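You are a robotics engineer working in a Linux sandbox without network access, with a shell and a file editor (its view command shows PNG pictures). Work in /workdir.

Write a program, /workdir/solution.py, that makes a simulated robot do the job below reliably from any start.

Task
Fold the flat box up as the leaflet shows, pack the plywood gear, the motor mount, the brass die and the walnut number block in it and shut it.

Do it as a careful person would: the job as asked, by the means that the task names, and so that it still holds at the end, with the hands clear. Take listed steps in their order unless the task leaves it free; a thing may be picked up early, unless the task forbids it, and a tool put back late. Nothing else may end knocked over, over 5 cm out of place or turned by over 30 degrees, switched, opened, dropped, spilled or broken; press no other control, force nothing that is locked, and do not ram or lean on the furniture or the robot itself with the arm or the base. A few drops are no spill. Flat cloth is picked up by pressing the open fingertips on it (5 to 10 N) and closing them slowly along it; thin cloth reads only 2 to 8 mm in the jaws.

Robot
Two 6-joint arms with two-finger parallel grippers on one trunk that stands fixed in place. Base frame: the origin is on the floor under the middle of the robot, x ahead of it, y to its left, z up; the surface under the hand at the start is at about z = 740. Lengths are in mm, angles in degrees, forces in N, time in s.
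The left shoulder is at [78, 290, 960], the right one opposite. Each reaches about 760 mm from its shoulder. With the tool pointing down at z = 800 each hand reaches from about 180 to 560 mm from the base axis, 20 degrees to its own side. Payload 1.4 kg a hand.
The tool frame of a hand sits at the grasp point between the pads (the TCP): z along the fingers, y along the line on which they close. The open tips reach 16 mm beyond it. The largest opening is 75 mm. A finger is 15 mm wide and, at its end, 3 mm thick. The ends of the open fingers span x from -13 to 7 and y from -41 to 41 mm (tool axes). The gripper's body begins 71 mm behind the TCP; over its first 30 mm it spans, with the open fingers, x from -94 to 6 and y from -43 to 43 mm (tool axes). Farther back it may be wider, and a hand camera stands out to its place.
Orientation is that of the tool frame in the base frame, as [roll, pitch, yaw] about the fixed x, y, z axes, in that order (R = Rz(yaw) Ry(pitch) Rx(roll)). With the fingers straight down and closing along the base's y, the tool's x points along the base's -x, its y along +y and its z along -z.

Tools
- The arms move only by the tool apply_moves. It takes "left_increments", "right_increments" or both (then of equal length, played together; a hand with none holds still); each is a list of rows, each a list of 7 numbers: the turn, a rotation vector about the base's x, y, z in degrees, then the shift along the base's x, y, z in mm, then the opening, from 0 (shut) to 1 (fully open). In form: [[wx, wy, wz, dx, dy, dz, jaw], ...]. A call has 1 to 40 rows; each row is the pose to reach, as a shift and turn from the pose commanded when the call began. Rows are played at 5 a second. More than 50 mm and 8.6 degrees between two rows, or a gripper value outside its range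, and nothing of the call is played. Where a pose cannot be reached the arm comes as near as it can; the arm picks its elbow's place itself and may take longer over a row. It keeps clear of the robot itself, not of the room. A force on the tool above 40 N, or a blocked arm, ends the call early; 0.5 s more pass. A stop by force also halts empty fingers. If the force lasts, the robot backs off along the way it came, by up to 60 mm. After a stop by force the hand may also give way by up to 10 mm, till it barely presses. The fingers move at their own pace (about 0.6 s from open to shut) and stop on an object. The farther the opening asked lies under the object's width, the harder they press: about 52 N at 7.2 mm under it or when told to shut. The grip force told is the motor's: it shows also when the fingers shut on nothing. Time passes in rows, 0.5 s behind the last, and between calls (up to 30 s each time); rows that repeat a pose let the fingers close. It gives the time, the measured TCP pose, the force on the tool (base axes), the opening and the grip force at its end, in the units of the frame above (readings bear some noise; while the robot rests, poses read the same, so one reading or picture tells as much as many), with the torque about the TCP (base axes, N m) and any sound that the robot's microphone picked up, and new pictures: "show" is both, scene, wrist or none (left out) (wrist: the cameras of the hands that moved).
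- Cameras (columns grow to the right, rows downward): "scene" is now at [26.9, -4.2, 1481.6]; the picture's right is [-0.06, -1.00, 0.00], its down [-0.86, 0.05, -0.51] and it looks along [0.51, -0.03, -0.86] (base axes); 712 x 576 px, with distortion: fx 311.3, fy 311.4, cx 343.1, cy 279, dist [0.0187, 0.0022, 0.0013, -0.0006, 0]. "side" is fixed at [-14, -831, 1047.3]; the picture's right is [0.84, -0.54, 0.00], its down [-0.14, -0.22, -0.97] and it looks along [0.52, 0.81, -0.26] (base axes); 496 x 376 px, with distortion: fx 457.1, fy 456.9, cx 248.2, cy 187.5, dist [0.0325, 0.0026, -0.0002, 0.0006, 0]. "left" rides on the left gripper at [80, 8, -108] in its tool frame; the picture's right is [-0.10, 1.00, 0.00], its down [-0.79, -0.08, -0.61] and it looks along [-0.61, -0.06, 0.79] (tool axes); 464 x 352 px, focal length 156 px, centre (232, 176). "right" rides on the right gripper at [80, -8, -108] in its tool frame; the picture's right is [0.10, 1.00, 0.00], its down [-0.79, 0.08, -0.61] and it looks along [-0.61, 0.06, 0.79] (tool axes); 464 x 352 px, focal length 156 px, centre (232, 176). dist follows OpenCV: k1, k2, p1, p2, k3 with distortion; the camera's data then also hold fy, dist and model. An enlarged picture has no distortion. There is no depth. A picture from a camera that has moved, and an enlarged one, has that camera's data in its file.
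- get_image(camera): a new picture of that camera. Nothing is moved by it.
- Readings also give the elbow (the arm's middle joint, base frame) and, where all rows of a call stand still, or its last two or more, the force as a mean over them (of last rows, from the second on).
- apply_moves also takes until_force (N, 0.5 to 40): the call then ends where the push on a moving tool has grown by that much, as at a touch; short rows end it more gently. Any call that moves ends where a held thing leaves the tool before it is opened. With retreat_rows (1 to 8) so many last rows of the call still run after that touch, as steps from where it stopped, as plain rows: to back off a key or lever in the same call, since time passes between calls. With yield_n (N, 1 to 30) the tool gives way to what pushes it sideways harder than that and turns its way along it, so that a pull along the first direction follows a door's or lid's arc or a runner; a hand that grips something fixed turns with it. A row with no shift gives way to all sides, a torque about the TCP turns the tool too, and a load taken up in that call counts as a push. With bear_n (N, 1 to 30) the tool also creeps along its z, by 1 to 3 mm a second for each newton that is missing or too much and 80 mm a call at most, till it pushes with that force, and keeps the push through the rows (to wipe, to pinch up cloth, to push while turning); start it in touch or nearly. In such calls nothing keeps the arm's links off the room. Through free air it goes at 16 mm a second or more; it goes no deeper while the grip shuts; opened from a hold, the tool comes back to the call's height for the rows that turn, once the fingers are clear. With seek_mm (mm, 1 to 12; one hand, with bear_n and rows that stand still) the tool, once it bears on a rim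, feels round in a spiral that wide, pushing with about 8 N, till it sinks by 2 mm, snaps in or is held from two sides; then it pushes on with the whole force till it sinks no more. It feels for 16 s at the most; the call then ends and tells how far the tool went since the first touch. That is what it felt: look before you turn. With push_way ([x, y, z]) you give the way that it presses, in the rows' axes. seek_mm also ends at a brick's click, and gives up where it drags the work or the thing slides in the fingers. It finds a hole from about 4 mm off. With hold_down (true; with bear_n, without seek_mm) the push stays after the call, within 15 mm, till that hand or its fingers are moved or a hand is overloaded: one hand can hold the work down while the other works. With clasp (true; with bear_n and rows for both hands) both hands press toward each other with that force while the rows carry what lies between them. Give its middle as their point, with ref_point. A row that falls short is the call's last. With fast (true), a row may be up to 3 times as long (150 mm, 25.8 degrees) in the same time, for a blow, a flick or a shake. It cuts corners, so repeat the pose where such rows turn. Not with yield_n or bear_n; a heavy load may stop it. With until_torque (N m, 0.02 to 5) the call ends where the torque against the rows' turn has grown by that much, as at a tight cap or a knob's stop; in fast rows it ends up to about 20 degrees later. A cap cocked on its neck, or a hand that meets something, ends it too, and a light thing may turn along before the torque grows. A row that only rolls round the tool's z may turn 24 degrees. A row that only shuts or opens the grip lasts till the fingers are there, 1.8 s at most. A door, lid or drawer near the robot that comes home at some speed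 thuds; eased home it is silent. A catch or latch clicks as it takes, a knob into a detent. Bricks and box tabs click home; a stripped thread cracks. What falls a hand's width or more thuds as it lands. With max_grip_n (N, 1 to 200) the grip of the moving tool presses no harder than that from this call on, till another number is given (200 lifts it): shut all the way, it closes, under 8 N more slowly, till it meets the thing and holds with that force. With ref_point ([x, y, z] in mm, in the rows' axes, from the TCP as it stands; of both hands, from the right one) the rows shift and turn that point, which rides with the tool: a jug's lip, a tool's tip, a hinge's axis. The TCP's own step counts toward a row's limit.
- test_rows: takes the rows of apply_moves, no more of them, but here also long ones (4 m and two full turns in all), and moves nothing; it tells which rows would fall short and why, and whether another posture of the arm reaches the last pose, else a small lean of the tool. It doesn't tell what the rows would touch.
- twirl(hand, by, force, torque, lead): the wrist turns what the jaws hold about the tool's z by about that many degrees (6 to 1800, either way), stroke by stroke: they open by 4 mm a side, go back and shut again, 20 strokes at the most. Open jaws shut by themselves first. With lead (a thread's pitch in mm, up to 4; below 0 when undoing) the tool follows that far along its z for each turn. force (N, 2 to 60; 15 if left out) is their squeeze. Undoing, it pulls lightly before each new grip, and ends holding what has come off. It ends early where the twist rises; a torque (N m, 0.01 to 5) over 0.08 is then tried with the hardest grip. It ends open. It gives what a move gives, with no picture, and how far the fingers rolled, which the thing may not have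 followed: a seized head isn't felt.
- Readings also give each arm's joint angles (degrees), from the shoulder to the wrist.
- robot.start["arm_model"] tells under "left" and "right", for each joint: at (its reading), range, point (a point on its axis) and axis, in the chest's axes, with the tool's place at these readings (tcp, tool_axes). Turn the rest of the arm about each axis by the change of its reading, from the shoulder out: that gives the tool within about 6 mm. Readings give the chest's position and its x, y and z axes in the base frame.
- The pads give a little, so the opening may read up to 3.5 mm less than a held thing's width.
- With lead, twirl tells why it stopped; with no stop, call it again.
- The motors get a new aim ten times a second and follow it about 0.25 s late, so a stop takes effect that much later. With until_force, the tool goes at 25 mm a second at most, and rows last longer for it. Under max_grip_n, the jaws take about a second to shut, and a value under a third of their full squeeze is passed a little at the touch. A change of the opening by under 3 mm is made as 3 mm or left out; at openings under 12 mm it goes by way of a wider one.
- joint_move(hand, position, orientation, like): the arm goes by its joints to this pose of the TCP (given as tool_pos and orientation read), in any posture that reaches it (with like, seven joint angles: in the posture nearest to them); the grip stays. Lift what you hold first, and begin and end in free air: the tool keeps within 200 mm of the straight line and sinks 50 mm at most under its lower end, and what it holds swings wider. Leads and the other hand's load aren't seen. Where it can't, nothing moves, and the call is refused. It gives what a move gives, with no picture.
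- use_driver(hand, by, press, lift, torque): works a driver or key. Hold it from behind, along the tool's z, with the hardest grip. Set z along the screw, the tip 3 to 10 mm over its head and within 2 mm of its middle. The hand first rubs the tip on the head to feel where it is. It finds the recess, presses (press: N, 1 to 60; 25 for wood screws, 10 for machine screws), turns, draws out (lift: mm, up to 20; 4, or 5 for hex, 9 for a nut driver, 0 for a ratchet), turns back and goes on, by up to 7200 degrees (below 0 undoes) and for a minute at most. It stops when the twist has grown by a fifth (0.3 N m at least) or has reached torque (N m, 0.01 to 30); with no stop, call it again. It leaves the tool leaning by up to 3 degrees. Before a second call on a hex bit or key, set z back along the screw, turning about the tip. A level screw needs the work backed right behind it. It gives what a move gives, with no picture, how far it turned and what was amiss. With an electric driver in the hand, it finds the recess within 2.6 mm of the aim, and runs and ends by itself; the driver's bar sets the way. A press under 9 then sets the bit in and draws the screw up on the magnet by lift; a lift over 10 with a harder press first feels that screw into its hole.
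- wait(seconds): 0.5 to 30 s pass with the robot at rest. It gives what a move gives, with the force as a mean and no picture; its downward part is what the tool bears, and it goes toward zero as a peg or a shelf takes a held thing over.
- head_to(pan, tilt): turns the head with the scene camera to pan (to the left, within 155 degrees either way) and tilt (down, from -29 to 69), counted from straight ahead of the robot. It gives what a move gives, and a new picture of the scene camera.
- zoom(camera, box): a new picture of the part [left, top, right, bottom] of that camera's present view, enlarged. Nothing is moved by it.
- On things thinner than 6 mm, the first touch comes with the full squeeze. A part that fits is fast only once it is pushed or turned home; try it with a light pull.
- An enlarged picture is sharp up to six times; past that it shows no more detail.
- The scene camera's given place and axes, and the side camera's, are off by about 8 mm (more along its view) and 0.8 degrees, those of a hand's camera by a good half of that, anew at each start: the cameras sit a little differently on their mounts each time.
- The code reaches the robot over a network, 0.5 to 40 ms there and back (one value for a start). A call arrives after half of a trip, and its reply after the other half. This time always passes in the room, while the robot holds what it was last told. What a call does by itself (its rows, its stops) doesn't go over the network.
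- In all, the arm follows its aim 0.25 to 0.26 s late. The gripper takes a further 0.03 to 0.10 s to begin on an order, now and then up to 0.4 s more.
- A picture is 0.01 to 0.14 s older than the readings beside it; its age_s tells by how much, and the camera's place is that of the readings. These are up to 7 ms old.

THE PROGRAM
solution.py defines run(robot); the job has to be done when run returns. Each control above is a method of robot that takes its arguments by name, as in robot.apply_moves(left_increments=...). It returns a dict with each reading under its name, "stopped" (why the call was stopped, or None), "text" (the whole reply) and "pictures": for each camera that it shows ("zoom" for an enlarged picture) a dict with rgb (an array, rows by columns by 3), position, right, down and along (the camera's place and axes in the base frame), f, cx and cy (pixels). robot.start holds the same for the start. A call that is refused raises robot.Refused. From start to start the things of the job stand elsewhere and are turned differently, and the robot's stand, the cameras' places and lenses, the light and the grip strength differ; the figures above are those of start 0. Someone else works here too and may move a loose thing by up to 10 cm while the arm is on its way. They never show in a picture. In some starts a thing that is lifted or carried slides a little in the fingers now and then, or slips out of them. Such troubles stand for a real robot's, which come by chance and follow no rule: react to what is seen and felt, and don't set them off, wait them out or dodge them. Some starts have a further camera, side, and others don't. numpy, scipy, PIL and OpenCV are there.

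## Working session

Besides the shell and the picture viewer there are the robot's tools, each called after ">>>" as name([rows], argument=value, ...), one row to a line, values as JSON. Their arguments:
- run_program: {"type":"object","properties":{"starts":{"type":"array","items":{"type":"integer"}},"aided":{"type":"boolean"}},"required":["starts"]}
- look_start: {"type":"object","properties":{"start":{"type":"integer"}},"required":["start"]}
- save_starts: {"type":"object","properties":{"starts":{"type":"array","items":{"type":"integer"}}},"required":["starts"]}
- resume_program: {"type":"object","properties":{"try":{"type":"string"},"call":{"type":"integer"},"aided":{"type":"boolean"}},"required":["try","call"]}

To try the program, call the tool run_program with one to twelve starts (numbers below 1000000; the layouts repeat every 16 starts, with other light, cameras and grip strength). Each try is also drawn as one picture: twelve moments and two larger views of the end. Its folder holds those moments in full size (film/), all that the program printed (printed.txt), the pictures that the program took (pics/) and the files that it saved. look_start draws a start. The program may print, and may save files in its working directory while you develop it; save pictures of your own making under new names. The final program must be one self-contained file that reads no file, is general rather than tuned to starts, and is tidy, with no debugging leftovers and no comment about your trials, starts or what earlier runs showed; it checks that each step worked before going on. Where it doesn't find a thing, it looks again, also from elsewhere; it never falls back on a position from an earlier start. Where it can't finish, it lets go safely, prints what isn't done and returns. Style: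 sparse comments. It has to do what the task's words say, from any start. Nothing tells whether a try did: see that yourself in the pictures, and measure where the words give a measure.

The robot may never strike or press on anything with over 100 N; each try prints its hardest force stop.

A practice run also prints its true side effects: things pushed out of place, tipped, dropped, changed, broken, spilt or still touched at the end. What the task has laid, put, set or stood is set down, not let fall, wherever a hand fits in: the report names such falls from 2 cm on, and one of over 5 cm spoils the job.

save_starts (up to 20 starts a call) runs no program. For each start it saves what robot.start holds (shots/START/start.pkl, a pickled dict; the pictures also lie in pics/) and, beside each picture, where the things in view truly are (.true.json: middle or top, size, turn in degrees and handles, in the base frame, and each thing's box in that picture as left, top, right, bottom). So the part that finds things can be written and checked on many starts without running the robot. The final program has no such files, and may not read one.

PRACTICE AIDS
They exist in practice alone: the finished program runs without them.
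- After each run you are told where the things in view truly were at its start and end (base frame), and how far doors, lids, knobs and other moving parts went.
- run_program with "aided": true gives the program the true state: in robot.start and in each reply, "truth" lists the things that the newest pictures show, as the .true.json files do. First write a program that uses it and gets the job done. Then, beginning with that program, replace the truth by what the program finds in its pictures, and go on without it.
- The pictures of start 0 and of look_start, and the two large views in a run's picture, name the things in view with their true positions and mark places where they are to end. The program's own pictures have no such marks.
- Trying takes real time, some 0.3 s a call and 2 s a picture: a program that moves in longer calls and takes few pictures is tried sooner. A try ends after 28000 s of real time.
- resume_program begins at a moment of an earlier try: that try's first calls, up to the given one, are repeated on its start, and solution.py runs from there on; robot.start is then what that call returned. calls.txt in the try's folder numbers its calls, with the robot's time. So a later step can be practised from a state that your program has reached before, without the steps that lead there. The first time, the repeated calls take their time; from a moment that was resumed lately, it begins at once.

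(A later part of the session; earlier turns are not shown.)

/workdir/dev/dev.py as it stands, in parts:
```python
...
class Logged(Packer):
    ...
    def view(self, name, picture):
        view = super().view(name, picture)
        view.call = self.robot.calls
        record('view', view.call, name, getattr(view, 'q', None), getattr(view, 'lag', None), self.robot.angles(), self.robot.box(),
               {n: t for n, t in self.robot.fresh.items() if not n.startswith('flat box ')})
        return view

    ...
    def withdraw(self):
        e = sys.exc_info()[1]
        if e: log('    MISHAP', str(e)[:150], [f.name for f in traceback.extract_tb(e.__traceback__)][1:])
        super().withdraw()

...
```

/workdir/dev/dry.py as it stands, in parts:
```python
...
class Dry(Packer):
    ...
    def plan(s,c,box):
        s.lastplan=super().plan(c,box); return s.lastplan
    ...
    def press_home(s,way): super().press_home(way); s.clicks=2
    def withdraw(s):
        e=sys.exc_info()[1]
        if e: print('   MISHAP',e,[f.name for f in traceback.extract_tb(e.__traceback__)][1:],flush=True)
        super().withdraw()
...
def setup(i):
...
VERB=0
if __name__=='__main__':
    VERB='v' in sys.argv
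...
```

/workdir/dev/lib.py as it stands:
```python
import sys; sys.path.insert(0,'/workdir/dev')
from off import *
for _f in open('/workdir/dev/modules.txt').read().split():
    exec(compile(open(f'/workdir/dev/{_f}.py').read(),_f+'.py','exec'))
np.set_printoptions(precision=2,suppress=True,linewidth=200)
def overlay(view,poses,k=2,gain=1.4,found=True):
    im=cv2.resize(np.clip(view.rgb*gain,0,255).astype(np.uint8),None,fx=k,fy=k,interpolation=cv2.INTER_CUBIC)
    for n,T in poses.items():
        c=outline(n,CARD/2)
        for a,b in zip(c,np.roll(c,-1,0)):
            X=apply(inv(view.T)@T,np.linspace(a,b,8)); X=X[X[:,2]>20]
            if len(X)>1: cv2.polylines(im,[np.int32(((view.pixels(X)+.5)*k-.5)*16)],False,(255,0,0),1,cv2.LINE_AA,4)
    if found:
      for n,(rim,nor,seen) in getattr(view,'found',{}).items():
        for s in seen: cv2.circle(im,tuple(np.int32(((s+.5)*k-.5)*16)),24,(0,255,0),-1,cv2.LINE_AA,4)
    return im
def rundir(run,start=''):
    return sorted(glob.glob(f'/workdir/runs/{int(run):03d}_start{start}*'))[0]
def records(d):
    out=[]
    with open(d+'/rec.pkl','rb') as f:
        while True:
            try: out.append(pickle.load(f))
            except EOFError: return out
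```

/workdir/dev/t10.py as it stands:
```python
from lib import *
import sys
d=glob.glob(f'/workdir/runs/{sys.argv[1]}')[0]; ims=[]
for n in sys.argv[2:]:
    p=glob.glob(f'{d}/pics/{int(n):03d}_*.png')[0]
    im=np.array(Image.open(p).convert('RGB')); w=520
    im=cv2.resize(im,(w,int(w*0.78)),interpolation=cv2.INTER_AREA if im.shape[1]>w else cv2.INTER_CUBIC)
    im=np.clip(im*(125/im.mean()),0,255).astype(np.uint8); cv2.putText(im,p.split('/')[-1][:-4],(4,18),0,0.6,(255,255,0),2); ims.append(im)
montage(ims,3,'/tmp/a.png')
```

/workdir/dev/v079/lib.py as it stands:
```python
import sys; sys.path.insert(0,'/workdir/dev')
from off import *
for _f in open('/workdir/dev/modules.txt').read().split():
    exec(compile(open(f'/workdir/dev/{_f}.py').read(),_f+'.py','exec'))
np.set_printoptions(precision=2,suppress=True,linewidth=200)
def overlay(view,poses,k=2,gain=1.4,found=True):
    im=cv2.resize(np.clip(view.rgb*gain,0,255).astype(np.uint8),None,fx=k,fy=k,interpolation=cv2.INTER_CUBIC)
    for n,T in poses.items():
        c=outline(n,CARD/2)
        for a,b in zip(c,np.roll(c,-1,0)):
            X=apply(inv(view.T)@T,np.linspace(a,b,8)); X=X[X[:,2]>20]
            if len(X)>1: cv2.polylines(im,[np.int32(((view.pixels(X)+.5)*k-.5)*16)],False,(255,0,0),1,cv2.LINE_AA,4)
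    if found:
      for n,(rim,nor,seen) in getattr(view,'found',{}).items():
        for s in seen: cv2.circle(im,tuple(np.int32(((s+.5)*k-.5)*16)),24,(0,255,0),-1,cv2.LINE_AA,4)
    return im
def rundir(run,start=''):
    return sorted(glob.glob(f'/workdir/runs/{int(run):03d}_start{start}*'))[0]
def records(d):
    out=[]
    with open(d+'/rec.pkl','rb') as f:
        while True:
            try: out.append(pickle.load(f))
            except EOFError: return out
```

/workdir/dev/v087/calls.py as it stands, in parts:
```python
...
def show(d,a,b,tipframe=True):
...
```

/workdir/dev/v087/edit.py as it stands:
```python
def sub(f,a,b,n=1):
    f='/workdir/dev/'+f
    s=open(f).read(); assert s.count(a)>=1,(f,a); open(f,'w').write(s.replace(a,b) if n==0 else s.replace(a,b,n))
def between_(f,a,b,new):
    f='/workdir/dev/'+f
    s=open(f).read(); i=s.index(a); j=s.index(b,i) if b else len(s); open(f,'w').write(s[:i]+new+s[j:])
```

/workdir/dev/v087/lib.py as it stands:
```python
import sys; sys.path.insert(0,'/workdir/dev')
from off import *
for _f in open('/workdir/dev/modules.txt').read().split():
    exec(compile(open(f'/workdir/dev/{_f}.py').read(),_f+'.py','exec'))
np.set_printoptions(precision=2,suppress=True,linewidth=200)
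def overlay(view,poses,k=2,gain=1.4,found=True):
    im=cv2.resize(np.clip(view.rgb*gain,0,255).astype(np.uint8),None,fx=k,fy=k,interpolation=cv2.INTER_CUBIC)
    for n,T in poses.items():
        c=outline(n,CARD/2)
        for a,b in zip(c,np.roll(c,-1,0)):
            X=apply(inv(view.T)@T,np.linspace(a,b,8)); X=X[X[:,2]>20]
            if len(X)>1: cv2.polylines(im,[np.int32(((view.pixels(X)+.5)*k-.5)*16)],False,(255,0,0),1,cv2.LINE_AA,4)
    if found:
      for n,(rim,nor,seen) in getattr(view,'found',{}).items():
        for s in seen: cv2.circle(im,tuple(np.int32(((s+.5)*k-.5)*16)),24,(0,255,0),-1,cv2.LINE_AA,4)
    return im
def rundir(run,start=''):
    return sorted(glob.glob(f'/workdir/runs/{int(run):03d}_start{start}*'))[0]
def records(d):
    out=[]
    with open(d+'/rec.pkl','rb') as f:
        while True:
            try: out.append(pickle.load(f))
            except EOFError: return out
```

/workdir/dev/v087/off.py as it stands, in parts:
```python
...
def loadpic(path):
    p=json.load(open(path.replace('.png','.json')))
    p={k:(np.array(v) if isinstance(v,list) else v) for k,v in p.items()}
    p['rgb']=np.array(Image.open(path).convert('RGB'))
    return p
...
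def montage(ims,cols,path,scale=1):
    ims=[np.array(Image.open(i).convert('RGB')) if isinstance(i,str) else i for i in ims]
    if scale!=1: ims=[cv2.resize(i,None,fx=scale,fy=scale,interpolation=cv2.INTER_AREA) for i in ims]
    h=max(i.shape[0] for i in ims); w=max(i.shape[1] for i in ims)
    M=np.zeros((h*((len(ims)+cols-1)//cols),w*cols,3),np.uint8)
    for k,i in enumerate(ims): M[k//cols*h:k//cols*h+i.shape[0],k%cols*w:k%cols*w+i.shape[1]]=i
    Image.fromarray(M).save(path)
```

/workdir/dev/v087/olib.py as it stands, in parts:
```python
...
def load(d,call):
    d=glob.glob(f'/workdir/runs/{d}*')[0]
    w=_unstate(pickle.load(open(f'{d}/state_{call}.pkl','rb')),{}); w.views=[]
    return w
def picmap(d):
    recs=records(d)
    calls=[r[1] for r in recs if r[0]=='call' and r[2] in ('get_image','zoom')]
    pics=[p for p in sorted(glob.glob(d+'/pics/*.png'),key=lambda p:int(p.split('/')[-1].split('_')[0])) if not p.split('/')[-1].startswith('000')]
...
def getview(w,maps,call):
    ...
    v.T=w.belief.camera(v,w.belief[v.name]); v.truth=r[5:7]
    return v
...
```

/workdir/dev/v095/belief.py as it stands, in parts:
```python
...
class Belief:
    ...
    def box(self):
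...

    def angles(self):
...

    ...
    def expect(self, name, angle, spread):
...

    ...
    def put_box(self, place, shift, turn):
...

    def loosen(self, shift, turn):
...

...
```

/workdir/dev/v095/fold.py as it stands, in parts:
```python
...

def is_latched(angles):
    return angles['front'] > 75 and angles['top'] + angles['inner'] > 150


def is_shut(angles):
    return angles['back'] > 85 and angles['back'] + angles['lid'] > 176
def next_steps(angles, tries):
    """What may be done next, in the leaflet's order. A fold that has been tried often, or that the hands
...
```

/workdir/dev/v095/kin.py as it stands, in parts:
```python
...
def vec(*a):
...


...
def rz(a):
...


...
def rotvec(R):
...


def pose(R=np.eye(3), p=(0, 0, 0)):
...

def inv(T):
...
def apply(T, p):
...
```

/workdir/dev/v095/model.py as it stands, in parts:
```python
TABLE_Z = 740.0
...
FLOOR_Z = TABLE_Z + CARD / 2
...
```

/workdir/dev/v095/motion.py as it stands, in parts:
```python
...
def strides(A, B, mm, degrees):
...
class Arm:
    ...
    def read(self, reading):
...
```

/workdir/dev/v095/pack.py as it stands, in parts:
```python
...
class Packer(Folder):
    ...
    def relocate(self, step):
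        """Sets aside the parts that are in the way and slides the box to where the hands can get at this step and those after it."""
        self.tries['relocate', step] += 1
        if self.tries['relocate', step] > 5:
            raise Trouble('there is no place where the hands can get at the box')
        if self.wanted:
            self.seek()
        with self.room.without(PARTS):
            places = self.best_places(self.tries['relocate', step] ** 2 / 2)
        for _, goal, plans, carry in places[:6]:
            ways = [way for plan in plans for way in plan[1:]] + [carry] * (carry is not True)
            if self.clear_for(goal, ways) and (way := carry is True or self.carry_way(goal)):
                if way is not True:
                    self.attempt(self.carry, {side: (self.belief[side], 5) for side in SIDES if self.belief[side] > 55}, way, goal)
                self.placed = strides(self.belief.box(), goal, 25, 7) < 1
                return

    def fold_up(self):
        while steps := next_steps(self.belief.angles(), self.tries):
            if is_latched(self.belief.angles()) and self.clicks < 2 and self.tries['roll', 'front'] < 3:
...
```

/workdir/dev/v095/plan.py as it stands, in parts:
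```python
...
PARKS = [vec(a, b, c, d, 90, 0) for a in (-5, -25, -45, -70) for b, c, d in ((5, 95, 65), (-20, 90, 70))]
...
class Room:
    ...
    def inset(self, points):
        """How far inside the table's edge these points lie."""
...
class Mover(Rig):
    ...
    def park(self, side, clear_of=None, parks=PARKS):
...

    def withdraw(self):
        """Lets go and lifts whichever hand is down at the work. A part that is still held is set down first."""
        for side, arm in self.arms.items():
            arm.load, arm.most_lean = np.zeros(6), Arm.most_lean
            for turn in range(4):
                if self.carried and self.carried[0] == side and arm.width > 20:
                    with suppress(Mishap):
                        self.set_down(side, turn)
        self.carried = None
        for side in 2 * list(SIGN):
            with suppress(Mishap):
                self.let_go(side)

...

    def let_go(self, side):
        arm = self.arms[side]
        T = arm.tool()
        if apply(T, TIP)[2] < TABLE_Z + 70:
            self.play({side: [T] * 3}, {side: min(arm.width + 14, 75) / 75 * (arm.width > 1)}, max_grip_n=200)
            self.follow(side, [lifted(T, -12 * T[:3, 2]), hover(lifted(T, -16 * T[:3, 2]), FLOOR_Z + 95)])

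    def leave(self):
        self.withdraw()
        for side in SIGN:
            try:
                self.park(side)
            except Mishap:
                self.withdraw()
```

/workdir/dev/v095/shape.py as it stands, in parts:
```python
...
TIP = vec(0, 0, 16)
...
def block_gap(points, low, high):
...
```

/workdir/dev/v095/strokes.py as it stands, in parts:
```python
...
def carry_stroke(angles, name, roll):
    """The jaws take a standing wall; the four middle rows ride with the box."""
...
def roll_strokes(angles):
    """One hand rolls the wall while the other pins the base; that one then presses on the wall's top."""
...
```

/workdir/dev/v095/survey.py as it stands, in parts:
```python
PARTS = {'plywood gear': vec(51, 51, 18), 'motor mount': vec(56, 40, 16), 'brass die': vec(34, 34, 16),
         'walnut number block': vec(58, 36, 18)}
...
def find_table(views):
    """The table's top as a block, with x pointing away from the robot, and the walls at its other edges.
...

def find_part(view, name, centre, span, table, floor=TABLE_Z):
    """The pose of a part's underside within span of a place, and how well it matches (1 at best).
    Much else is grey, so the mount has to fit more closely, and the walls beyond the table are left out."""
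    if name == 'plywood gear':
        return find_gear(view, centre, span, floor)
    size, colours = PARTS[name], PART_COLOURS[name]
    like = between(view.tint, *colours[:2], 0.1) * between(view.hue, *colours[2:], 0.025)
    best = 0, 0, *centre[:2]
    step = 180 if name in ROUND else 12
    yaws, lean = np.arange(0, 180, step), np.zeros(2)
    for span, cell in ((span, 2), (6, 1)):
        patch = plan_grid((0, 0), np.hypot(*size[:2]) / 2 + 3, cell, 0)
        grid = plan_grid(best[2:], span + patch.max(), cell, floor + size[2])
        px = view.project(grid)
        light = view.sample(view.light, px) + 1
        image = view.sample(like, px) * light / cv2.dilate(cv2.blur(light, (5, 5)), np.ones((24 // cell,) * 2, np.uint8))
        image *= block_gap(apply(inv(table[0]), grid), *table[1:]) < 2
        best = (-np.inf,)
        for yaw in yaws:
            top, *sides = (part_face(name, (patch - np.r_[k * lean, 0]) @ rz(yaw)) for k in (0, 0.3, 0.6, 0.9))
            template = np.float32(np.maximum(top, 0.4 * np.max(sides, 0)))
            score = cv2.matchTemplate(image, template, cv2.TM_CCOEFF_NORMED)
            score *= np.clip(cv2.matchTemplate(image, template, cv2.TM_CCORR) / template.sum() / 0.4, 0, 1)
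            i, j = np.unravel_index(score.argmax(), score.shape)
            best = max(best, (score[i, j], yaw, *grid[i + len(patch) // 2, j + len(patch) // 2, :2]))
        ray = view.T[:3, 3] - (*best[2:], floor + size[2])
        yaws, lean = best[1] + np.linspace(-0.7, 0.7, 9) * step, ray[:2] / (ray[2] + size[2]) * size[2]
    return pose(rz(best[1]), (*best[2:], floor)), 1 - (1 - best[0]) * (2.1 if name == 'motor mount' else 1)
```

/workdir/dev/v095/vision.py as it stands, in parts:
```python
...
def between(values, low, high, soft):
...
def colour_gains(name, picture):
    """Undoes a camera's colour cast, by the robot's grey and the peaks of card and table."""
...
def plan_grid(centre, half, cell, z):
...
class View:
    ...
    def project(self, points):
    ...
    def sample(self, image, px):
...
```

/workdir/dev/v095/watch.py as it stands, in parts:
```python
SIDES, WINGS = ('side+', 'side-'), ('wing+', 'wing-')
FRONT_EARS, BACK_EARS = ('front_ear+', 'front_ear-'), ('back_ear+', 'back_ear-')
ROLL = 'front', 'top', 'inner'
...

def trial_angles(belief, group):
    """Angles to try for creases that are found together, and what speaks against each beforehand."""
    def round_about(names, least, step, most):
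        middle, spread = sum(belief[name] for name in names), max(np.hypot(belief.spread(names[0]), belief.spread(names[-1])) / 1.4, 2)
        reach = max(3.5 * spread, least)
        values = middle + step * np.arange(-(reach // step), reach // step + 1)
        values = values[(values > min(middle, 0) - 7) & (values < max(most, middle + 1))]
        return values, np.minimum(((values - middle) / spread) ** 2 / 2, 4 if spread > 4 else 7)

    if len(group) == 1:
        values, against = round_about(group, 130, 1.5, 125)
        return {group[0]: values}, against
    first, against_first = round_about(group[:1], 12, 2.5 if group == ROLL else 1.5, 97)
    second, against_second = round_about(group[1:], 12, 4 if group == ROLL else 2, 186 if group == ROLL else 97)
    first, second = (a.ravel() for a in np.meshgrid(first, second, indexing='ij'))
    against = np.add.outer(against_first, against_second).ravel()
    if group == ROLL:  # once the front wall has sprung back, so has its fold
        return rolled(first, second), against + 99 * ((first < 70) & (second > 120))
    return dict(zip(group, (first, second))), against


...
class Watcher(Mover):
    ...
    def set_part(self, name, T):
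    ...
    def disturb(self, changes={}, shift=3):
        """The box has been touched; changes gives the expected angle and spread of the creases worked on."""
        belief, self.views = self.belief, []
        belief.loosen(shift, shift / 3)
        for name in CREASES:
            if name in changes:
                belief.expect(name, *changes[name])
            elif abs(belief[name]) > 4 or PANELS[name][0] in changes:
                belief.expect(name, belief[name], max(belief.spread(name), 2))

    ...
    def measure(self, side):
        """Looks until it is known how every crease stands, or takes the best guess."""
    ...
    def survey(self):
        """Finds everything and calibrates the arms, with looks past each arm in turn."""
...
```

```bash
cd /workdir/dev; export OMP_NUM_THREADS=1 OPENBLAS_NUM_THREADS=1; cat > i1.py <<'E'
from lib import *
d='/workdir/runs/095_start172/pics/'
g={n:colour_gains(n,loadpic(d+f'000_{n}.png')) for n in ('scene','left','right')}
V=lambda f,c:View(loadpic(d+f+'.png'),g[c])
views=[V(f,'scene') for f in ('000_scene','005_scene','031_scene','059_scene')]
table,walls=find_table(views)
p=vec(647,228,740); print('inset',-block_gap(apply(inv(table[0]),p),*table[1:]))
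ims=[]
for f,c in (('005_scene','scene'),('059_scene','scene'),('089_zoom','scene'),('095_zoom','scene'),('100_zoom','scene'),('092_left','left'),('136_left','left')):
    v=V(f,c); T,s=find_part(v,'motor mount',p,100,table); print(f,T[:2,3],rotvec(T[:3,:3])[2].round(),round(s,2), 'inset',-block_gap(apply(inv(table[0]),T[:3,3]),*table[1:]))
    grid=plan_grid(T[:2,3],70,1,756); px=v.project(grid); m=block_gap(apply(inv(table[0]),grid),*table[1:])<2
    like=between(v.tint,-0.18,0.25,0.1)*between(v.hue,-0.05,0.06,0.025); light=v.sample(v.light,px)+1
    im=v.sample(like,px)*light/cv2.dilate(cv2.blur(light,(5,5)),np.ones((24,24),np.uint8))*m
    g3=lambda a:np.uint8(np.clip(np.dstack([a]*3),0,1)*255)
    ims+=[np.uint8(np.clip(v.sample(v.rgb,px)*1.5,0,255)),g3(im),g3((v.sample(v.tint,px)+0.3)/0.7)]
    t=v.sample(v.tint,px); print('   tint mount',np.median(t[55:85,55:85][im[55:85,55:85]>0.4]) if (im[55:85,55:85]>0.4).any() else None,'wall',np.median(t[~m]))
montage(ims,6,'/tmp/b.png',1.6)
E
python3 i1.py; python3 t10.py 095_start164 333 336 339 370 372 375 384 393 399
```

```text
inset 61.29826569342379
005_scene [655. 280.] 134.0 0.6 inset 18.601968223007475
   tint mount 0.03266803 wall 0.10417704
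059_scene [655. 280.] 134.0 0.58 inset 18.601968223007475
   tint mount 0.050933797 wall 0.10979003
089_zoom [655. 280.] 134.0 0.61 inset 18.601968223007475
   tint mount 0.05878352 wall 0.10649739
095_zoom [651. 276.] 152.0 0.27 inset 24.258607076823637
   tint mount 0.06843406 wall 0.10810134
100_zoom [675. 169.] 50.0 -0.14 inset 83.75458279312465
   tint mount 0.045862943 wall 0.0944228
092_left [651. 220.] 134.0 0.02 inset 64.20063222945782
   tint mount 0.05440798 wall 0.07727699
136_left [649. 218.] 134.0 0.1 inset 67.02895165636585
   tint mount 0.0477695 wall 0.106801264
```

View /tmp/b.png

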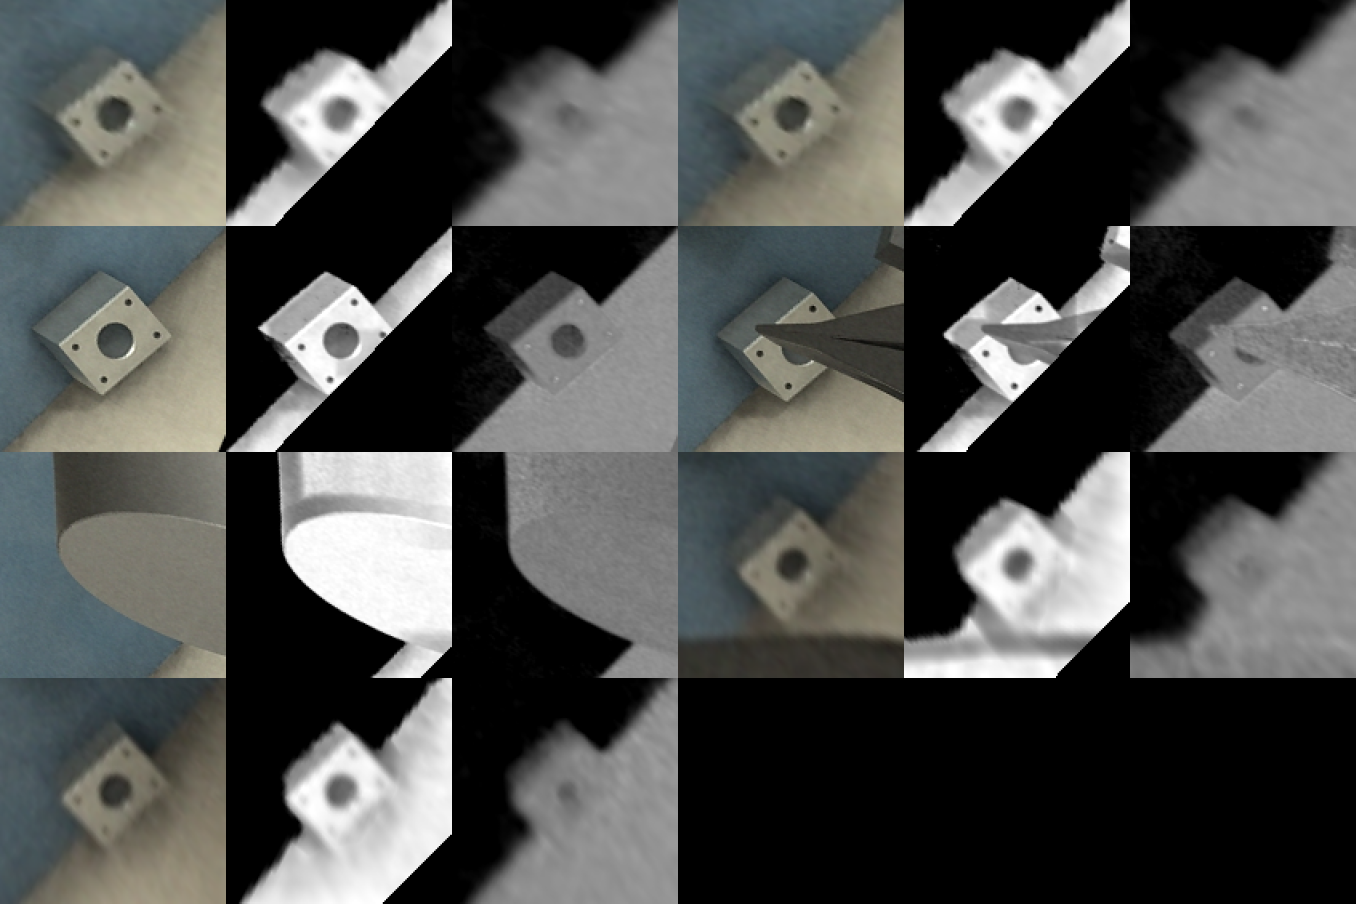

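View /tmp/a.png

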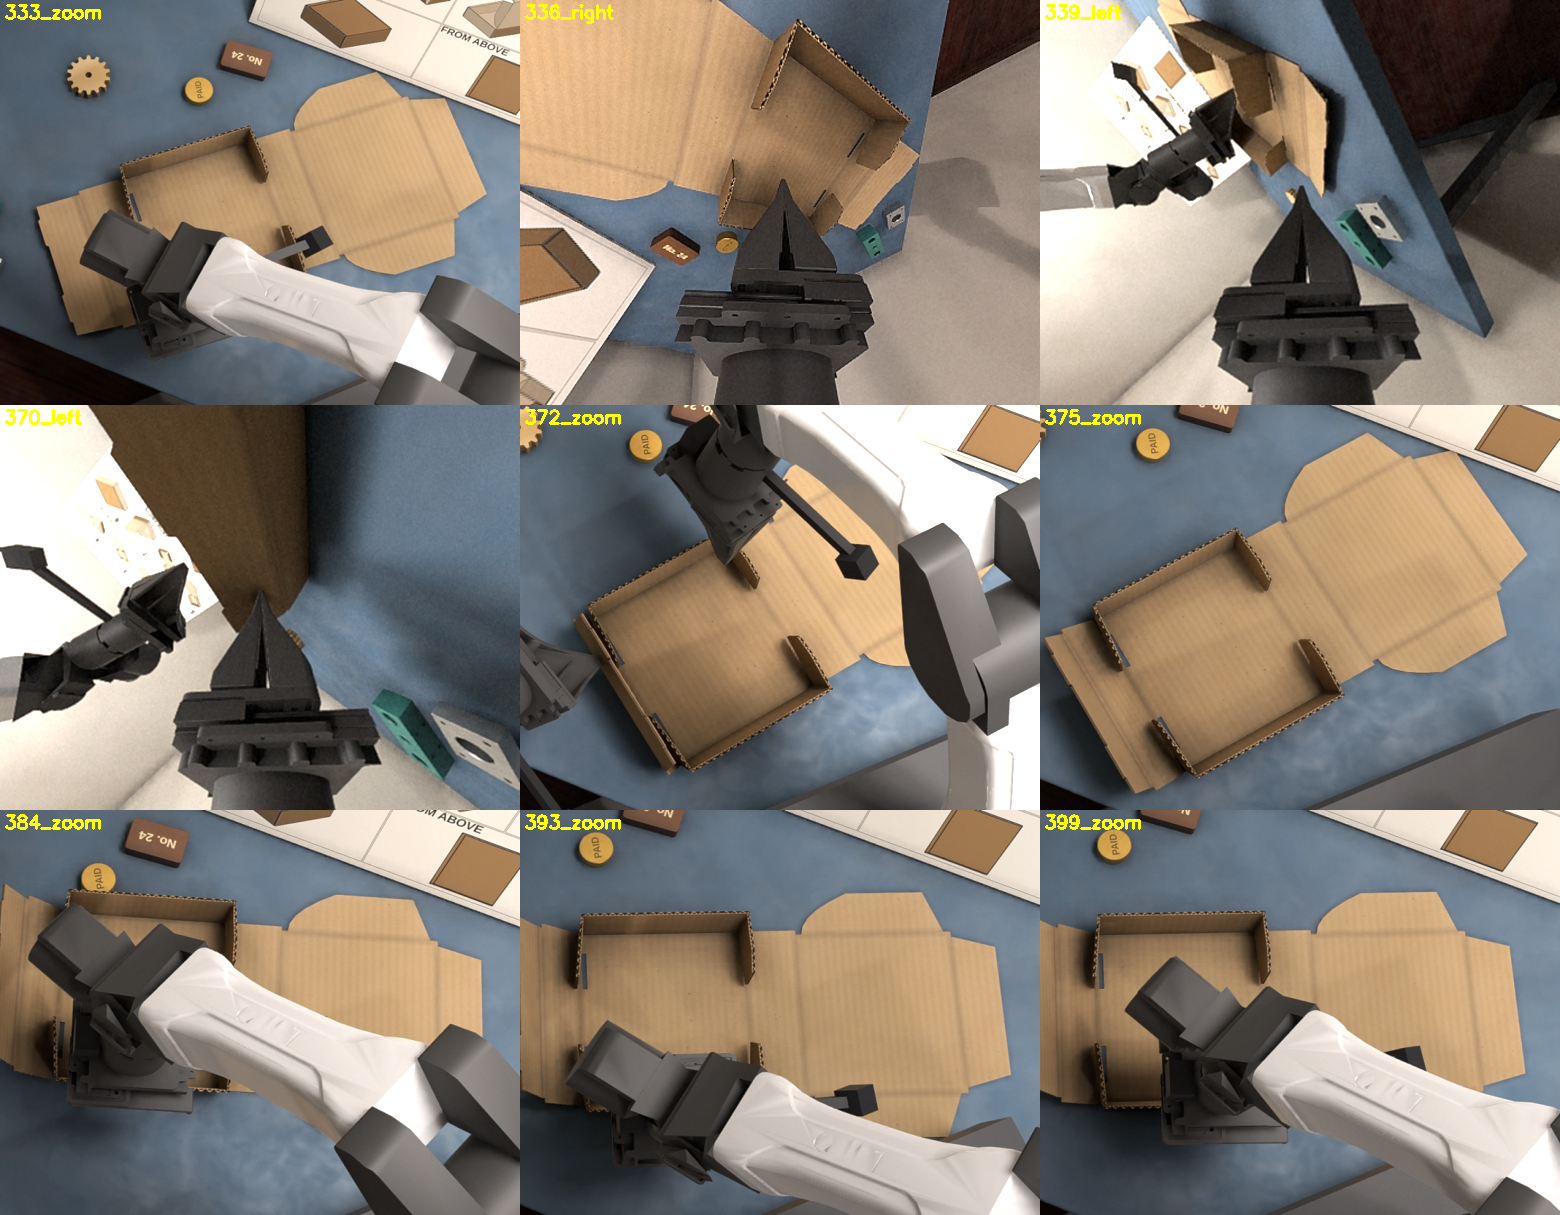

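```bash
cd /workdir/dev; export OMP_NUM_THREADS=1 OPENBLAS_NUM_THREADS=1; cat > i2.py <<'E'
from dry import *
import dry
def state(box,front=46,top=2,inner=19,sp=80):
    w=setup(4)
    w.belief.put_box(box,.1,.1)
    A={'side+':sp,'side-':83,'front_ear+':85,'front_ear-':84,'back_ear+':88,'back_ear-':88,'front':front,'top':top,'inner':inner}
    for n,a in A.items(): w.belief.expect(n,a,1)
    for n,p in zip(PARTS,((624,-113,0),(447,100,-128),(555,-229,0),(571,-299,50))): w.set_part(n,pose(rz(p[2]),(*p[:2],TABLE_Z)))
    w.placed=True; w.tries['roll','front']=1
    for side in ('left','right'): w.park(side,parks=PARKS[::-1])
    return w
if __name__=='__main__':
    w=state((368,-219,69))
    for front,top,inner in ((46,2,19),(46,9,12),(46,0,0),(40,9,12),(52,9,12),(58,9,12),(46,15,20),(30,9,12),(20,9,12),(66,9,12),(46,25,45)):
        a={**w.belief.angles(),'front':front,'top':top,'inner':inner,'side+':83}
        s=roll_strokes(a); print(front,top,inner,[len(x.T) for x in s],next_steps(a,w.tries),[ (lambda p:p and round(p[0]))(w.plan([s],pose(rz(h),(x,y,FLOOR_Z)))) for x,y,h in ((368,-219,69),(400,-80,75),(400,-140,85))])
    for sp in (80,76): 
        a={**w.belief.angles(),'side+':sp}; print(next_steps(a,w.tries),[len(carry_stroke(a,n,r).T) for n in SIDES for r in (1,-10,5)])
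    dry.VERB=1
    try: w.fold_up()
    except Trouble as e: print('TROUBLE',e)
    print(w.notes)
E
timeout 280 python3 i2.py
```

```text
46 2 19 [44, 189, 1132] [('roll', 'front')] [20, 17, 19]
46 9 12 [44, 189, 1132] [('roll', 'front')] [20, 17, 19]
46 0 0 [44, 189, 1132] [('roll', 'front')] [20, 17, 19]
40 9 12 [38, 189, 1132] [('roll', 'front')] [20, 17, 19]
52 9 12 [44, 189, 1132] [('roll', 'front')] [20, 17, 19]
58 9 12 [44, 189, 1132] [('roll', 'front')] [20, 17, 19]
46 15 20 [44, 189, 1132] [('roll', 'front')] [20, 17, 19]
30 9 12 [38, 189, 1132] [('roll', 'front')] [11, 8, 10]
20 9 12 [34, 189, 1132] [('roll', 'front')] [10, 7, 9]
66 9 12 [44, 182, 1132] [('roll', 'front')] [17, 17, 15]
46 25 45 [44, 201, 1132] [('roll', 'front')] [20, 15, 19]
[('straighten', 'side+')] [35, 41, 34, 37, 41, 35]
[('straighten', 'side+')] [34, 39, 33, 37, 41, 35]
   [('straighten', 'side+')] 0s 20
   [('roll', 'front')] 1s 65
   [('prise', 'flap')] 0s 76
   [('bend', 'flap')] 0s 94
   [('prise', 'wing-')] 1s 107
   [('bend', 'wing-')] 0s 125
   [('overbend', 'wing-')] 0s 143
   ('none of', [('prise', 'wing+')]) 0s 143
   places 6s [(80, 6), (80, 6), (80, 6), (79, 6)]
   [('prise', 'wing+')] 0s 168
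   [('bend', 'wing+')] 0s 185
   [('overbend', 'wing+')] 0s 203
   [('lift', 'back')] 1s 232
   [('sweep', 'back')] 1s 260
['stR16', 'roL25', 'prR9', 'beR12', 'prR14', 'beR7', 'beR13', 'CARRYR16(400,-100,80)', 'prR13', 'beR8', 'beR16', 'liR25', 'swR18']
```

```bash
cd /workdir/dev; export OMP_NUM_THREADS=1 OPENBLAS_NUM_THREADS=1; grep -l "find_part" *.py | grep -v final; cat h1.py h2.py h3.py | head -60; ls ../runs/*/rec.pkl | wc -l
```

```text
g1.py
g2.py
g4.py
g6.py
g7.py
g8.py
g9.py
i1.py
survey.py
watch.py
from olib import *
d=glob.glob('/workdir/runs/086_start89')[0]
w=load('086_start89',511)
print({k:round(v) for k,v in w.belief.angles().items()})
for r in records(d):
    if r[0]=='view' and r[1] in (510,514,517): print(r[1],r[2],{k:round(v) for k,v in r[5].items()}, r[6])
    if r[0]=='call' and r[1]==516:
        _,n,name,k,rep,before=r
        for row in k['right_increments']:
            row=np.array(row); C=pose(rot(row[:3])@before['right'][:3,:3],before['right'][:3,3]+row[3:6])
            q=ik('right',C)[0]
            T=true_tool('right',w.belief['right'],q,np.zeros(6))
            balls=hand_balls(T,75*row[6])
            g={n:(block_gap(seen_from(P,balls),*PANEL_BOUNDS[n])-RADII[HAND]) for n,P in w.belief.panels().items() if n in('flap','lid','wing+','wing-')}
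            print(np.round(q).astype(int),np.round(apply(inv(w.belief.box())@T,TIP)).astype(int),round(row[6]*75),{n:(round(v.min()),int(v.argmin())) for n,v in g.items()})
from dry import *
w=setup(9)
for n in PARTS: del w.room.blocks[n]
for box in ((400,-80,80),(416,-70,89),(372,-18,78),(380,-120,74)):
  for st in ({'back':52,'lid':54,'flap':34},{'back':52,'lid':54,'flap':55},{'back':38,'lid':0,'flap':55},{'back':70,'lid':60,'flap':20}):
    a={**dict.fromkeys(CREASES,89),'top':79,'inner':100,**st}
    t=time.time(); f=w.plan(strokes_for(('refold','lid'),a),box_pose(*box))
    print(box,st,f and (round(f[0]),f[1].side,round(np.degrees(np.arccos(-f[1].T[8,2,2]))),round(f[1].score)),'%.0fs'%(time.time()-t))
from dry import *
import dry
w=setup(15); name='walnut number block'
print({k:(v[0][:2,3].round(),v[2].round()) for k,v in w.room.blocks.items()}); 
w.belief.put_box((392,-70,70),.1,.1)
for n,a in {**OPEN_BOX,**{k:v[0] for k,v in LATCHED.items()}}.items(): w.belief.expect(n,a,1)
for n,p in zip(PARTS,[(414,-117),(367,-32),(346,-85),(656,141)]): w.set_part(n,pose(rz(33),(*p,TABLE_Z)))
print('reach',arm_reach(w.part_pose(name)[:3,3]),'inset',w.room.inset(w.part_pose(name)[:3,3]),'awk',w.awkwardness(name,w.part_pose(name)[:3,3]))
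for dx,dy in ((0,0),(5,5),(-5,-5),(8,-5),(-6,6)):
  w.set_part(name,pose(rz(33),(656+dx,141+dy,TABLE_Z)))
  for m in (10,0):
    w.room.margin=m
    print(dx,dy,m,[(p,int(wd),round(ps[0].score)) for p,wd,ps in w.picks(name,w.belief.box(),w.belief.angles()) if ps], 'rake',(lambda r:r and (r.score,(w.belief.box()@r.T[5]-w.belief.box()@r.T[4])[:2,3]))(w.rake_way(name)))
106
```

```bash
cd /workdir/dev; export OMP_NUM_THREADS=1 OPENBLAS_NUM_THREADS=1; cat g9.py g8.py olib.py; cat > i3.py <<'E'
from i2 import *
w=state((368,-219,69))
for front,top,inner in ((75,2,5),(80,2,5),(85,2,5),(88,2,5),(88,9,12),(90,0,0),(88,20,28)):
    a={**w.belief.angles(),'front':front,'top':top,'inner':inner,'side+':83}
    s=roll_strokes(a); print(front,top,inner,[len(x.T) for x in s],next_steps(a,w.tries),[ (lambda p:p and round(p[0]))(w.plan([s],pose(rz(h),(x,y,FLOOR_Z)))) for x,y,h in ((368,-219,69),(400,-80,75),(400,-140,85))])
E
python3 i3.py; grep -n "def expect" -A14 belief.py; grep -n "def vague" -A6 belief.py
```

```text
from olib import *
import sys
BIG=(np.eye(4),vec(-9e3,-9e3,-9e3),vec(9e3,9e3,9e3))
for d in sorted(glob.glob('/workdir/runs/089_start*'))[int(sys.argv[1])::2]:
    run=d.split('/')[-1]
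    if run.endswith('124'): continue
    sts=sorted(int(p.split('_')[-1][:-4]) for p in glob.glob(d+'/state_*.pkl'))
    w=load(run,sts[0]); maps=picmap(d); out=[]; n=0
    for r in records(d):
        if r[0]=='spot' and r[1] in maps[0] and r[1] in maps[1] and r[2]!='plywood gear':
            v=getview(w,maps,r[1]); v.T=r[3]
            T0,m0=find_part(v,r[2],r[4],r[5],BIG); T1,m1=find_part(v,r[2],r[4],r[5],w.room.table); n+=1
            dd=np.linalg.norm(T0[:3,3]-T1[:3,3])
            if abs(m0-m1)>0.02 and max(m0,m1)>0.4 or dd>1.5 and max(m0,m1)>0.5: out.append((r[1],v.name,r[2][-5:],round(float(m0),2),round(float(m1),2),int(dd),int(w.room.inset(T1[:3,3]))))
    print(run,n,out,flush=True)
from olib import *
d=glob.glob('/workdir/runs/089_start124')[0]
w=load('089_start124',65); maps=picmap(d)
for c in sorted(maps[0]):
    if c not in maps[1]: continue
    v=getview(w,maps,c)
    p=np.array([647,228,740.])
    if not v.inside(v.project(p+16*UP),8): continue
    T,m=find_part(v,'motor mount',p,40,w.room.table)
    px=v.project(T[:3,3]+16*UP+T[:3,0]*20)
    print(c,v.name,v.size,T[:3,3].round(),round(float(m),2),'inset',round(float(w.room.inset(T[:3,3]))),'tint',v.sample(v.tint,px[None]),'hue',v.sample(v.hue,px[None]))
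from lib import *
import os
os.chdir('/tmp')
exec(open('/workdir/dev/hooks.py').read()); exec(open('/workdir/dev/dev.py').read())
def load(d,call):
    d=glob.glob(f'/workdir/runs/{d}*')[0]
    w=_unstate(pickle.load(open(f'{d}/state_{call}.pkl','rb')),{}); w.views=[]
    return w
def picmap(d):
    recs=records(d)
    calls=[r[1] for r in recs if r[0]=='call' and r[2] in ('get_image','zoom')]
    pics=[p for p in sorted(glob.glob(d+'/pics/*.png'),key=lambda p:int(p.split('/')[-1].split('_')[0])) if not p.split('/')[-1].startswith('000')]
    return dict(zip(calls,pics[-len(calls):])),{r[1]:r for r in recs if r[0]=='view'}
def getview(w,maps,call):
    r=maps[1][call]; v=View(loadpic(maps[0][call]),w.gains[r[2]]); v.name,v.q,v.lag,v.call=r[2],r[3],r[4],call
    v.T=w.belief.camera(v,w.belief[v.name]); v.truth=r[5:7]
    return v
def shots(d,state,calls,k=1.5,path='/tmp/a.png',cols=3):
    w=load(d,state); maps=picmap(glob.glob(f'/workdir/runs/{d}*')[0]); ims=[]
    for c in calls:
        v=getview(w,maps,c); im=overlay(v,w.belief.panels(),k=k*464/v.size[0],found=False); cv2.putText(im,str(c),(4,18),0,0.6,(255,255,0),2); ims.append(im)
    montage(ims,min(cols,len(ims)),path)
75 2 5 [44, 177, 1132] [('roll', 'front')] [20, 19, 19]
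80 2 5 [44, 177, 1132] [('roll', 'front')] [20, 19, 19]
85 2 5 [44, 175, 1132] [('roll', 'front')] [20, 19, 19]
88 2 5 [44, 176, 1132] [('roll', 'front')] [20, 19, 19]
88 9 12 [44, 174, 1132] [('roll', 'front')] [20, 19, 15]
90 0 0 [44, 176, 1132] [('roll', 'front')] [17, 17, 15]
88 20 28 [44, 201, 1132] [('roll', 'front')] [20, 17, 19]
65:    def expect(self, name, angle, spread):
66-        i = 65 + CREASES.index(name)
67-        self.x[i] = self.guess[name] = angle
68-        self.P[i, :] = self.P[:, i] = 0
69-        self.P[i, i] = spread ** 2
70-
71-    def vague(self):
72-        return [name for name in CREASES if self.spread(name) > 4]
73-
74-    def sure(self):
75-        """The panels whose place is known."""
76-        return [name for name in PANELS if not hangs_from(name, self.vague())]
77-
78-    def put_box(self, place, shift, turn):
79-        self.x[62:65] = place
71:    def vague(self):
72-        return [name for name in CREASES if self.spread(name) > 4]
73-
74-    def sure(self):
75-        """The panels whose place is known."""
76-        return [name for name in PANELS if not hangs_from(name, self.vague())]
77-
```

```bash
cd /workdir/dev; export OMP_NUM_THREADS=1 OPENBLAS_NUM_THREADS=1; cat > ed9.py <<'E'
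from edit import sub
sub('plan.py','''    def withdraw(self):
        """Lets go and lifts whichever hand is down at the work. A part that is still held is set down first."""''','''    def withdraw(self, below=70):
        """Lets go and lifts whichever hand is down at the work. A part that is still held is set down first."""''')
sub('plan.py','self.let_go(side)','self.let_go(side, below)')
sub('plan.py','def let_go(self, side):','def let_go(self, side, below):')
sub('plan.py','if apply(T, TIP)[2] < TABLE_Z + 70:','if apply(T, TIP)[2] < TABLE_Z + below:')
sub('fold.py','''        except Mishap:
            self.withdraw()
            changes =''','''        except Mishap:
            self.withdraw(115 if action == self.roll else 70)
            changes =''')
sub('fold.py','''def is_latched(angles):
    return angles['front'] > 75 and angles['top'] + angles['inner'] > 150


''','')
sub('watch.py','''def trial_angles(''','''def is_latched(angles):
    return angles['front'] > 75 and angles['top'] + angles['inner'] > 150


def trial_angles(''')
sub('watch.py','''        belief.loosen(shift, shift / 3)
''','''        belief.loosen(shift, shift / 3)
        if belief['front'] > 60 and not is_latched(belief.angles()):  # it may spring back at any time
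            changes = {'front': (65, 20), **changes}
''')
sub('pack.py','''                self.placed = strides(self.belief.box(), goal, 25, 7) < 1
                return
''','''                self.placed = strides(self.belief.box(), goal, 25, 7) < 1
                return
        self.disturb()
        self.measure('right')
''')
sub('survey.py','''def find_part(view''','''def round_holes(image, cell):
    """The surroundings of whatever looks like the mount's bore."""
    radius = np.linalg.norm(plan_grid((0, 0), 24, cell, 0), axis=-1)
    rim = cv2.erode(image, np.uint8(np.abs(radius - 14.5) < 1.5))
    holes = (rim > 0.45) & (cv2.blur(image, (2 * (4 // cell) + 1,) * 2) < 0.8 * rim)
    return cv2.dilate(np.uint8(holes), np.uint8(radius < 22)) > 0


def find_part(view''')
sub('survey.py','''        image *= block_gap(apply(inv(table[0]), grid), *table[1:]) < 2
''','''        if name == 'motor mount':
            behind = grid + (grid - view.T[:3, 3]) * size[2] / (view.T[2, 3] - floor - size[2])
            image *= (block_gap(apply(inv(table[0]), behind), *table[1:]) < -8) | round_holes(image, cell)
''')
sub('survey.py','''and the walls beyond the table are left out."""''','''and where the walls lie behind it, only its bore gives it away."""''')
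for f in ('dry.py','dev.py'):
    sub(f,"def withdraw(s):" if f=='dry.py' else "def withdraw(self):","def withdraw(s,*a):" if f=='dry.py' else "def withdraw(self, *a):"); sub(f,"super().withdraw()","super().withdraw(*a)")
E
python3 ed9.py; python3 i1.py | grep -v tint
cat > i4.py <<'E'
from olib import *
import sys
src=open('/workdir/dev/v095/survey.py').read(); src=src[src.index('def find_part'):].replace('def find_part','def old_part'); exec(src)
ds=sorted(glob.glob('/workdir/runs/08[5-9]_start*')+glob.glob('/workdir/runs/09[134]_start*'))
t0=time.time()
for d in ds[::-1][int(sys.argv[1])::2]:
    run=d.split('/')[-1]
    sts=sorted(int(p.split('_')[-1][:-4]) for p in glob.glob(d+'/state_*.pkl'))
    if not sts or time.time()-t0>60: continue
    w=load(run,sts[0]); maps=picmap(d); out=[]; n=0; tr=None
    for r in records(d):
        if r[0]=='view' and 'motor mount' in r[7]: tr=np.array(r[7]['motor mount']['centre'][:2])
        if r[0]=='spot' and r[1] in maps[0] and r[1] in maps[1] and r[2]=='motor mount':
            v=getview(w,maps,r[1]); v.T=r[3]
            T0,m0=old_part(v,r[2],r[4],r[5],w.room.table); T1,m1=find_part(v,r[2],r[4],r[5],w.room.table); n+=1
            dd=np.linalg.norm(T0[:3,3]-T1[:3,3])
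            if abs(m0-m1)>0.02 and max(m0,m1)>0.4 or dd>1.5 and max(m0,m1)>0.5: out.append((r[1],v.name,round(float(m0),2),round(float(m1),2),int(dd),'err',tr is not None and int(np.linalg.norm(T1[:2,3]-tr)),int(w.room.inset(T1[:3,3]))))
    print(run,n,out,flush=True)
E
(python3 i4.py 0 > /tmp/o0 2>&1 &); python3 i4.py 1; sleep 3; cat /tmp/o0
```

```text
inset 61.29826569342379
005_scene [654. 278.] 68.0 0.46 inset 20.729378385615746
059_scene [654. 278.] 76.0 0.52 inset 20.729378385615746
089_zoom [651. 280.] 20.0 0.47 inset 21.405605280206828
095_zoom [638. 261.] 146.0 0.18 inset 44.06918425003437
100_zoom [547. 332.] 44.0 0.32 inset 35.77914665458269
092_left [652. 221.] 134.0 0.26 inset 62.786472516003755
136_left [650. 219.] 134.0 0.24 inset 65.61479194291178
094_start154 4 []
093_start154 3 []
091_start128 7 []
089_start126 7 []
089_start124 50 [(3, 'scene', 0.94, 0.79, 1, 'err', 11, 20), (24, 'scene', 0.94, 0.83, 1, 'err', 15, 23), (3, 'scene', 0.94, 0.83, 1, 'err', 15, 23), (45, 'scene', 0.94, 0.81, 1, 'err', 11, 22), (24, 'scene', 0.95, 0.81, 1, 'err', 12, 22), (3, 'scene', 0.94, 0.81, 1, 'err', 12, 22), (47, 'scene', 0.94, 0.81, 1, 'err', 11, 22), (56, 'scene', 0.94, 0.81, 1, 'err', 12, 22), (65, 'scene', 0.94, 0.81, 1, 'err', 12, 22), (66, 'scene', 0.94, 0.81, 1, 'err', 12, 22), (70, 'scene', 0.94, 0.81, 1, 'err', 12, 22), (71, 'scene', 0.94, 0.8, 1, 'err', 12, 22), (74, 'left', 0.44, 0.62, 2, 'err', 14, 25), (76, 'scene', 0.94, 0.8, 1, 'err', 12, 22), (77, 'scene', 0.94, 0.79, 1, 'err', 12, 22), (81, 'scene', 0.94, 0.81, 1, 'err', 12, 22), (82, 'scene', 0.94, 0.8, 1, 'err', 12, 22), (87, 'scene', 0.94, 0.81, 1, 'err', 12, 22), (88, 'scene', 0.94, 0.8, 1, 'err', 12, 22), (92, 'scene', 0.94, 0.81, 1, 'err', 12, 22), (93, 'scene', 0.94, 0.8, 1, 'err', 12, 22),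 (96, 'left', 0.41, 0.6, 2, 'err', 14, 24), (98, 'scene', 0.94, 0.81, 1, 'err', 12, 22), (99, 'scene', 0.94, 0.8, 1, 'err', 12, 22), (103, 'scene', 0.94, 0.81, 1, 'err', 12, 22), (104, 'scene', 0.94, 0.8, 1, 'err', 12, 22), (109, 'scene', 0.94, 0.81, 1, 'err', 12, 22), (110, 'scene', 0.94, 0.8, 1, 'err', 12, 22), (114, 'scene', 0.94, 0.81, 1, 'err', 12, 22), (115, 'scene', 0.94, 0.8, 1, 'err', 12, 22), (118, 'left', 0.51, 0.62, 2, 'err', 13, 24), (120, 'scene', 0.94, 0.81, 1, 'err', 12, 22), (121, 'scene', 0.94, 0.8, 1, 'err', 12, 22)]
089_start121 7 []
089_start118 5 []
089_start116 9 []
089_start114 8 []
086_start95 5 []
086_start92 8 [(3, 'scene', 0.87, 0.72, 1, 'err', 11, 15), (24, 'scene', 0.87, 0.76, 1, 'err', 17, 22), (45, 'scene', 0.89, 0.75, 1, 'err', 12, 20), (24, 'scene', 0.9, 0.75, 1, 'err', 12, 20), (91, 'left', 0.86, 0.68, 1, 'err', 9, 17), (501, 'left', 0.78, 0.89, 1, 'err', 10, 64)]
094_start159 3 []
093_start159 3 []
091_start143 7 []
089_start138 7 []
089_start125 7 []
089_start123 5 []
089_start120 5 []
089_start117 7 [(115, 'left', 0.74, 0.85, 2, 'err', 11, 72)]
089_start115 7 []
088_start89 2 []
086_start94 7 []
086_start91 5 []
086_start89 7 []
086_start85 7 []
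086_start81 5 []
086_start106 11 []
```

```bash
cd /workdir/dev; export OMP_NUM_THREADS=1 OPENBLAS_NUM_THREADS=1; cp v095/survey.py survey.py; cat > ed10.py <<'E'
from edit import sub
sub('survey.py','''def find_part(view''','''def match_before_wall(image, template, clear):
    """Matches the mount where the grey wall may lie behind it: round its outline only the clear table counts, and its bore must show."""
    def weigh(values, weights):
        return cv2.matchTemplate(np.float32(values), np.float32(weights), cv2.TM_CCORR)

    whole = ndimage.binary_fill_holes(template > 0.2)
    radius = np.hypot(*(np.indices(template.shape) - len(template) // 2)) * 74 / len(template)
    count, total, squares = (weigh(image ** k * clear, ~whole) + weigh(image ** k, whole) for k in range(3))
    spread = (squares - total ** 2 / count + 1) * ((template ** 2).sum() - template.sum() ** 2 / count)
    bore, rim = (weigh(image, ring / ring.sum()) for ring in (radius < 8, np.abs(radius - 15) < 2.5))
    return (weigh(image * 1, template * whole) - total * template.sum() / count) / np.sqrt(spread) * np.clip((rim - bore) / 0.25, 0, 1)


def find_part(view''')
sub('survey.py','''        image *= block_gap(apply(inv(table[0]), grid), *table[1:]) < 2
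''','''        behind = grid + (grid - view.T[:3, 3]) * size[2] / (view.T[2, 3] - floor - size[2])
        within, clear = (block_gap(apply(inv(table[0]), points), *table[1:]) < most for points, most in ((grid, 2), (behind, -10)))
''')
sub('survey.py','''            score = cv2.matchTemplate(image, template, cv2.TM_CCOEFF_NORMED)
            score *= np.clip(cv2.matchTemplate(image, template, cv2.TM_CCORR) / template.sum() / 0.4, 0, 1)
''','''            score = cv2.matchTemplate(image * within, template, cv2.TM_CCOEFF_NORMED)
            if name == 'motor mount' and not clear.all():
                score = np.maximum(score, match_before_wall(image, template, clear))
            score *= np.clip(cv2.matchTemplate(image * within, template, cv2.TM_CCORR) / template.sum() / 0.4, 0, 1)
''')
sub('survey.py','weigh(image * 1, template * whole)','weigh(image, template)')
E
python3 ed10.py; python3 i1.py | grep -v tint
sed -i 's/abs(m0-m1)>0.02 and max(m0,m1)>0.4 or/abs(m0-m1)>0.03 and max(m0,m1)>0.45 or/; s/>60: continue/>45: continue/' i4.py; (python3 i4.py 0 > /tmp/o0 2>&1 &); python3 i4.py 1; sleep 3; cat /tmp/o0
```

```text
inset 61.29826569342379
005_scene [655. 280.] 130.0 0.78 inset 18.601968223007475
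059_scene [655. 280.] 128.0 0.76 inset 18.601968223007475
089_zoom [655. 280.] 130.0 0.64 inset 18.601968223007475
095_zoom [649. 273.] 136.0 0.35 inset 27.800176952885863
100_zoom [675. 169.] 50.0 -0.14 inset 83.75458279312465
092_left [652. 221.] 134.0 0.24 inset 62.786472516003755
136_left [650. 219.] 134.0 0.23 inset 65.61479194291178
094_start154 4 []
093_start154 3 []
091_start128 7 []
089_start126 7 []
089_start124 50 [(74, 'left', 0.44, 0.81, 1, 'err', 14, 24), (96, 'left', 0.41, 0.81, 2, 'err', 14, 24), (118, 'left', 0.51, 0.82, 1, 'err', 13, 24)]
094_start159 3 []
093_start159 3 []
091_start143 7 []
089_start138 7 []
089_start125 7 []
089_start123 5 []
089_start120 5 []
089_start117 7 [(115, 'left', 0.74, 0.84, 2, 'err', 11, 72)]
089_start115 7 []
```

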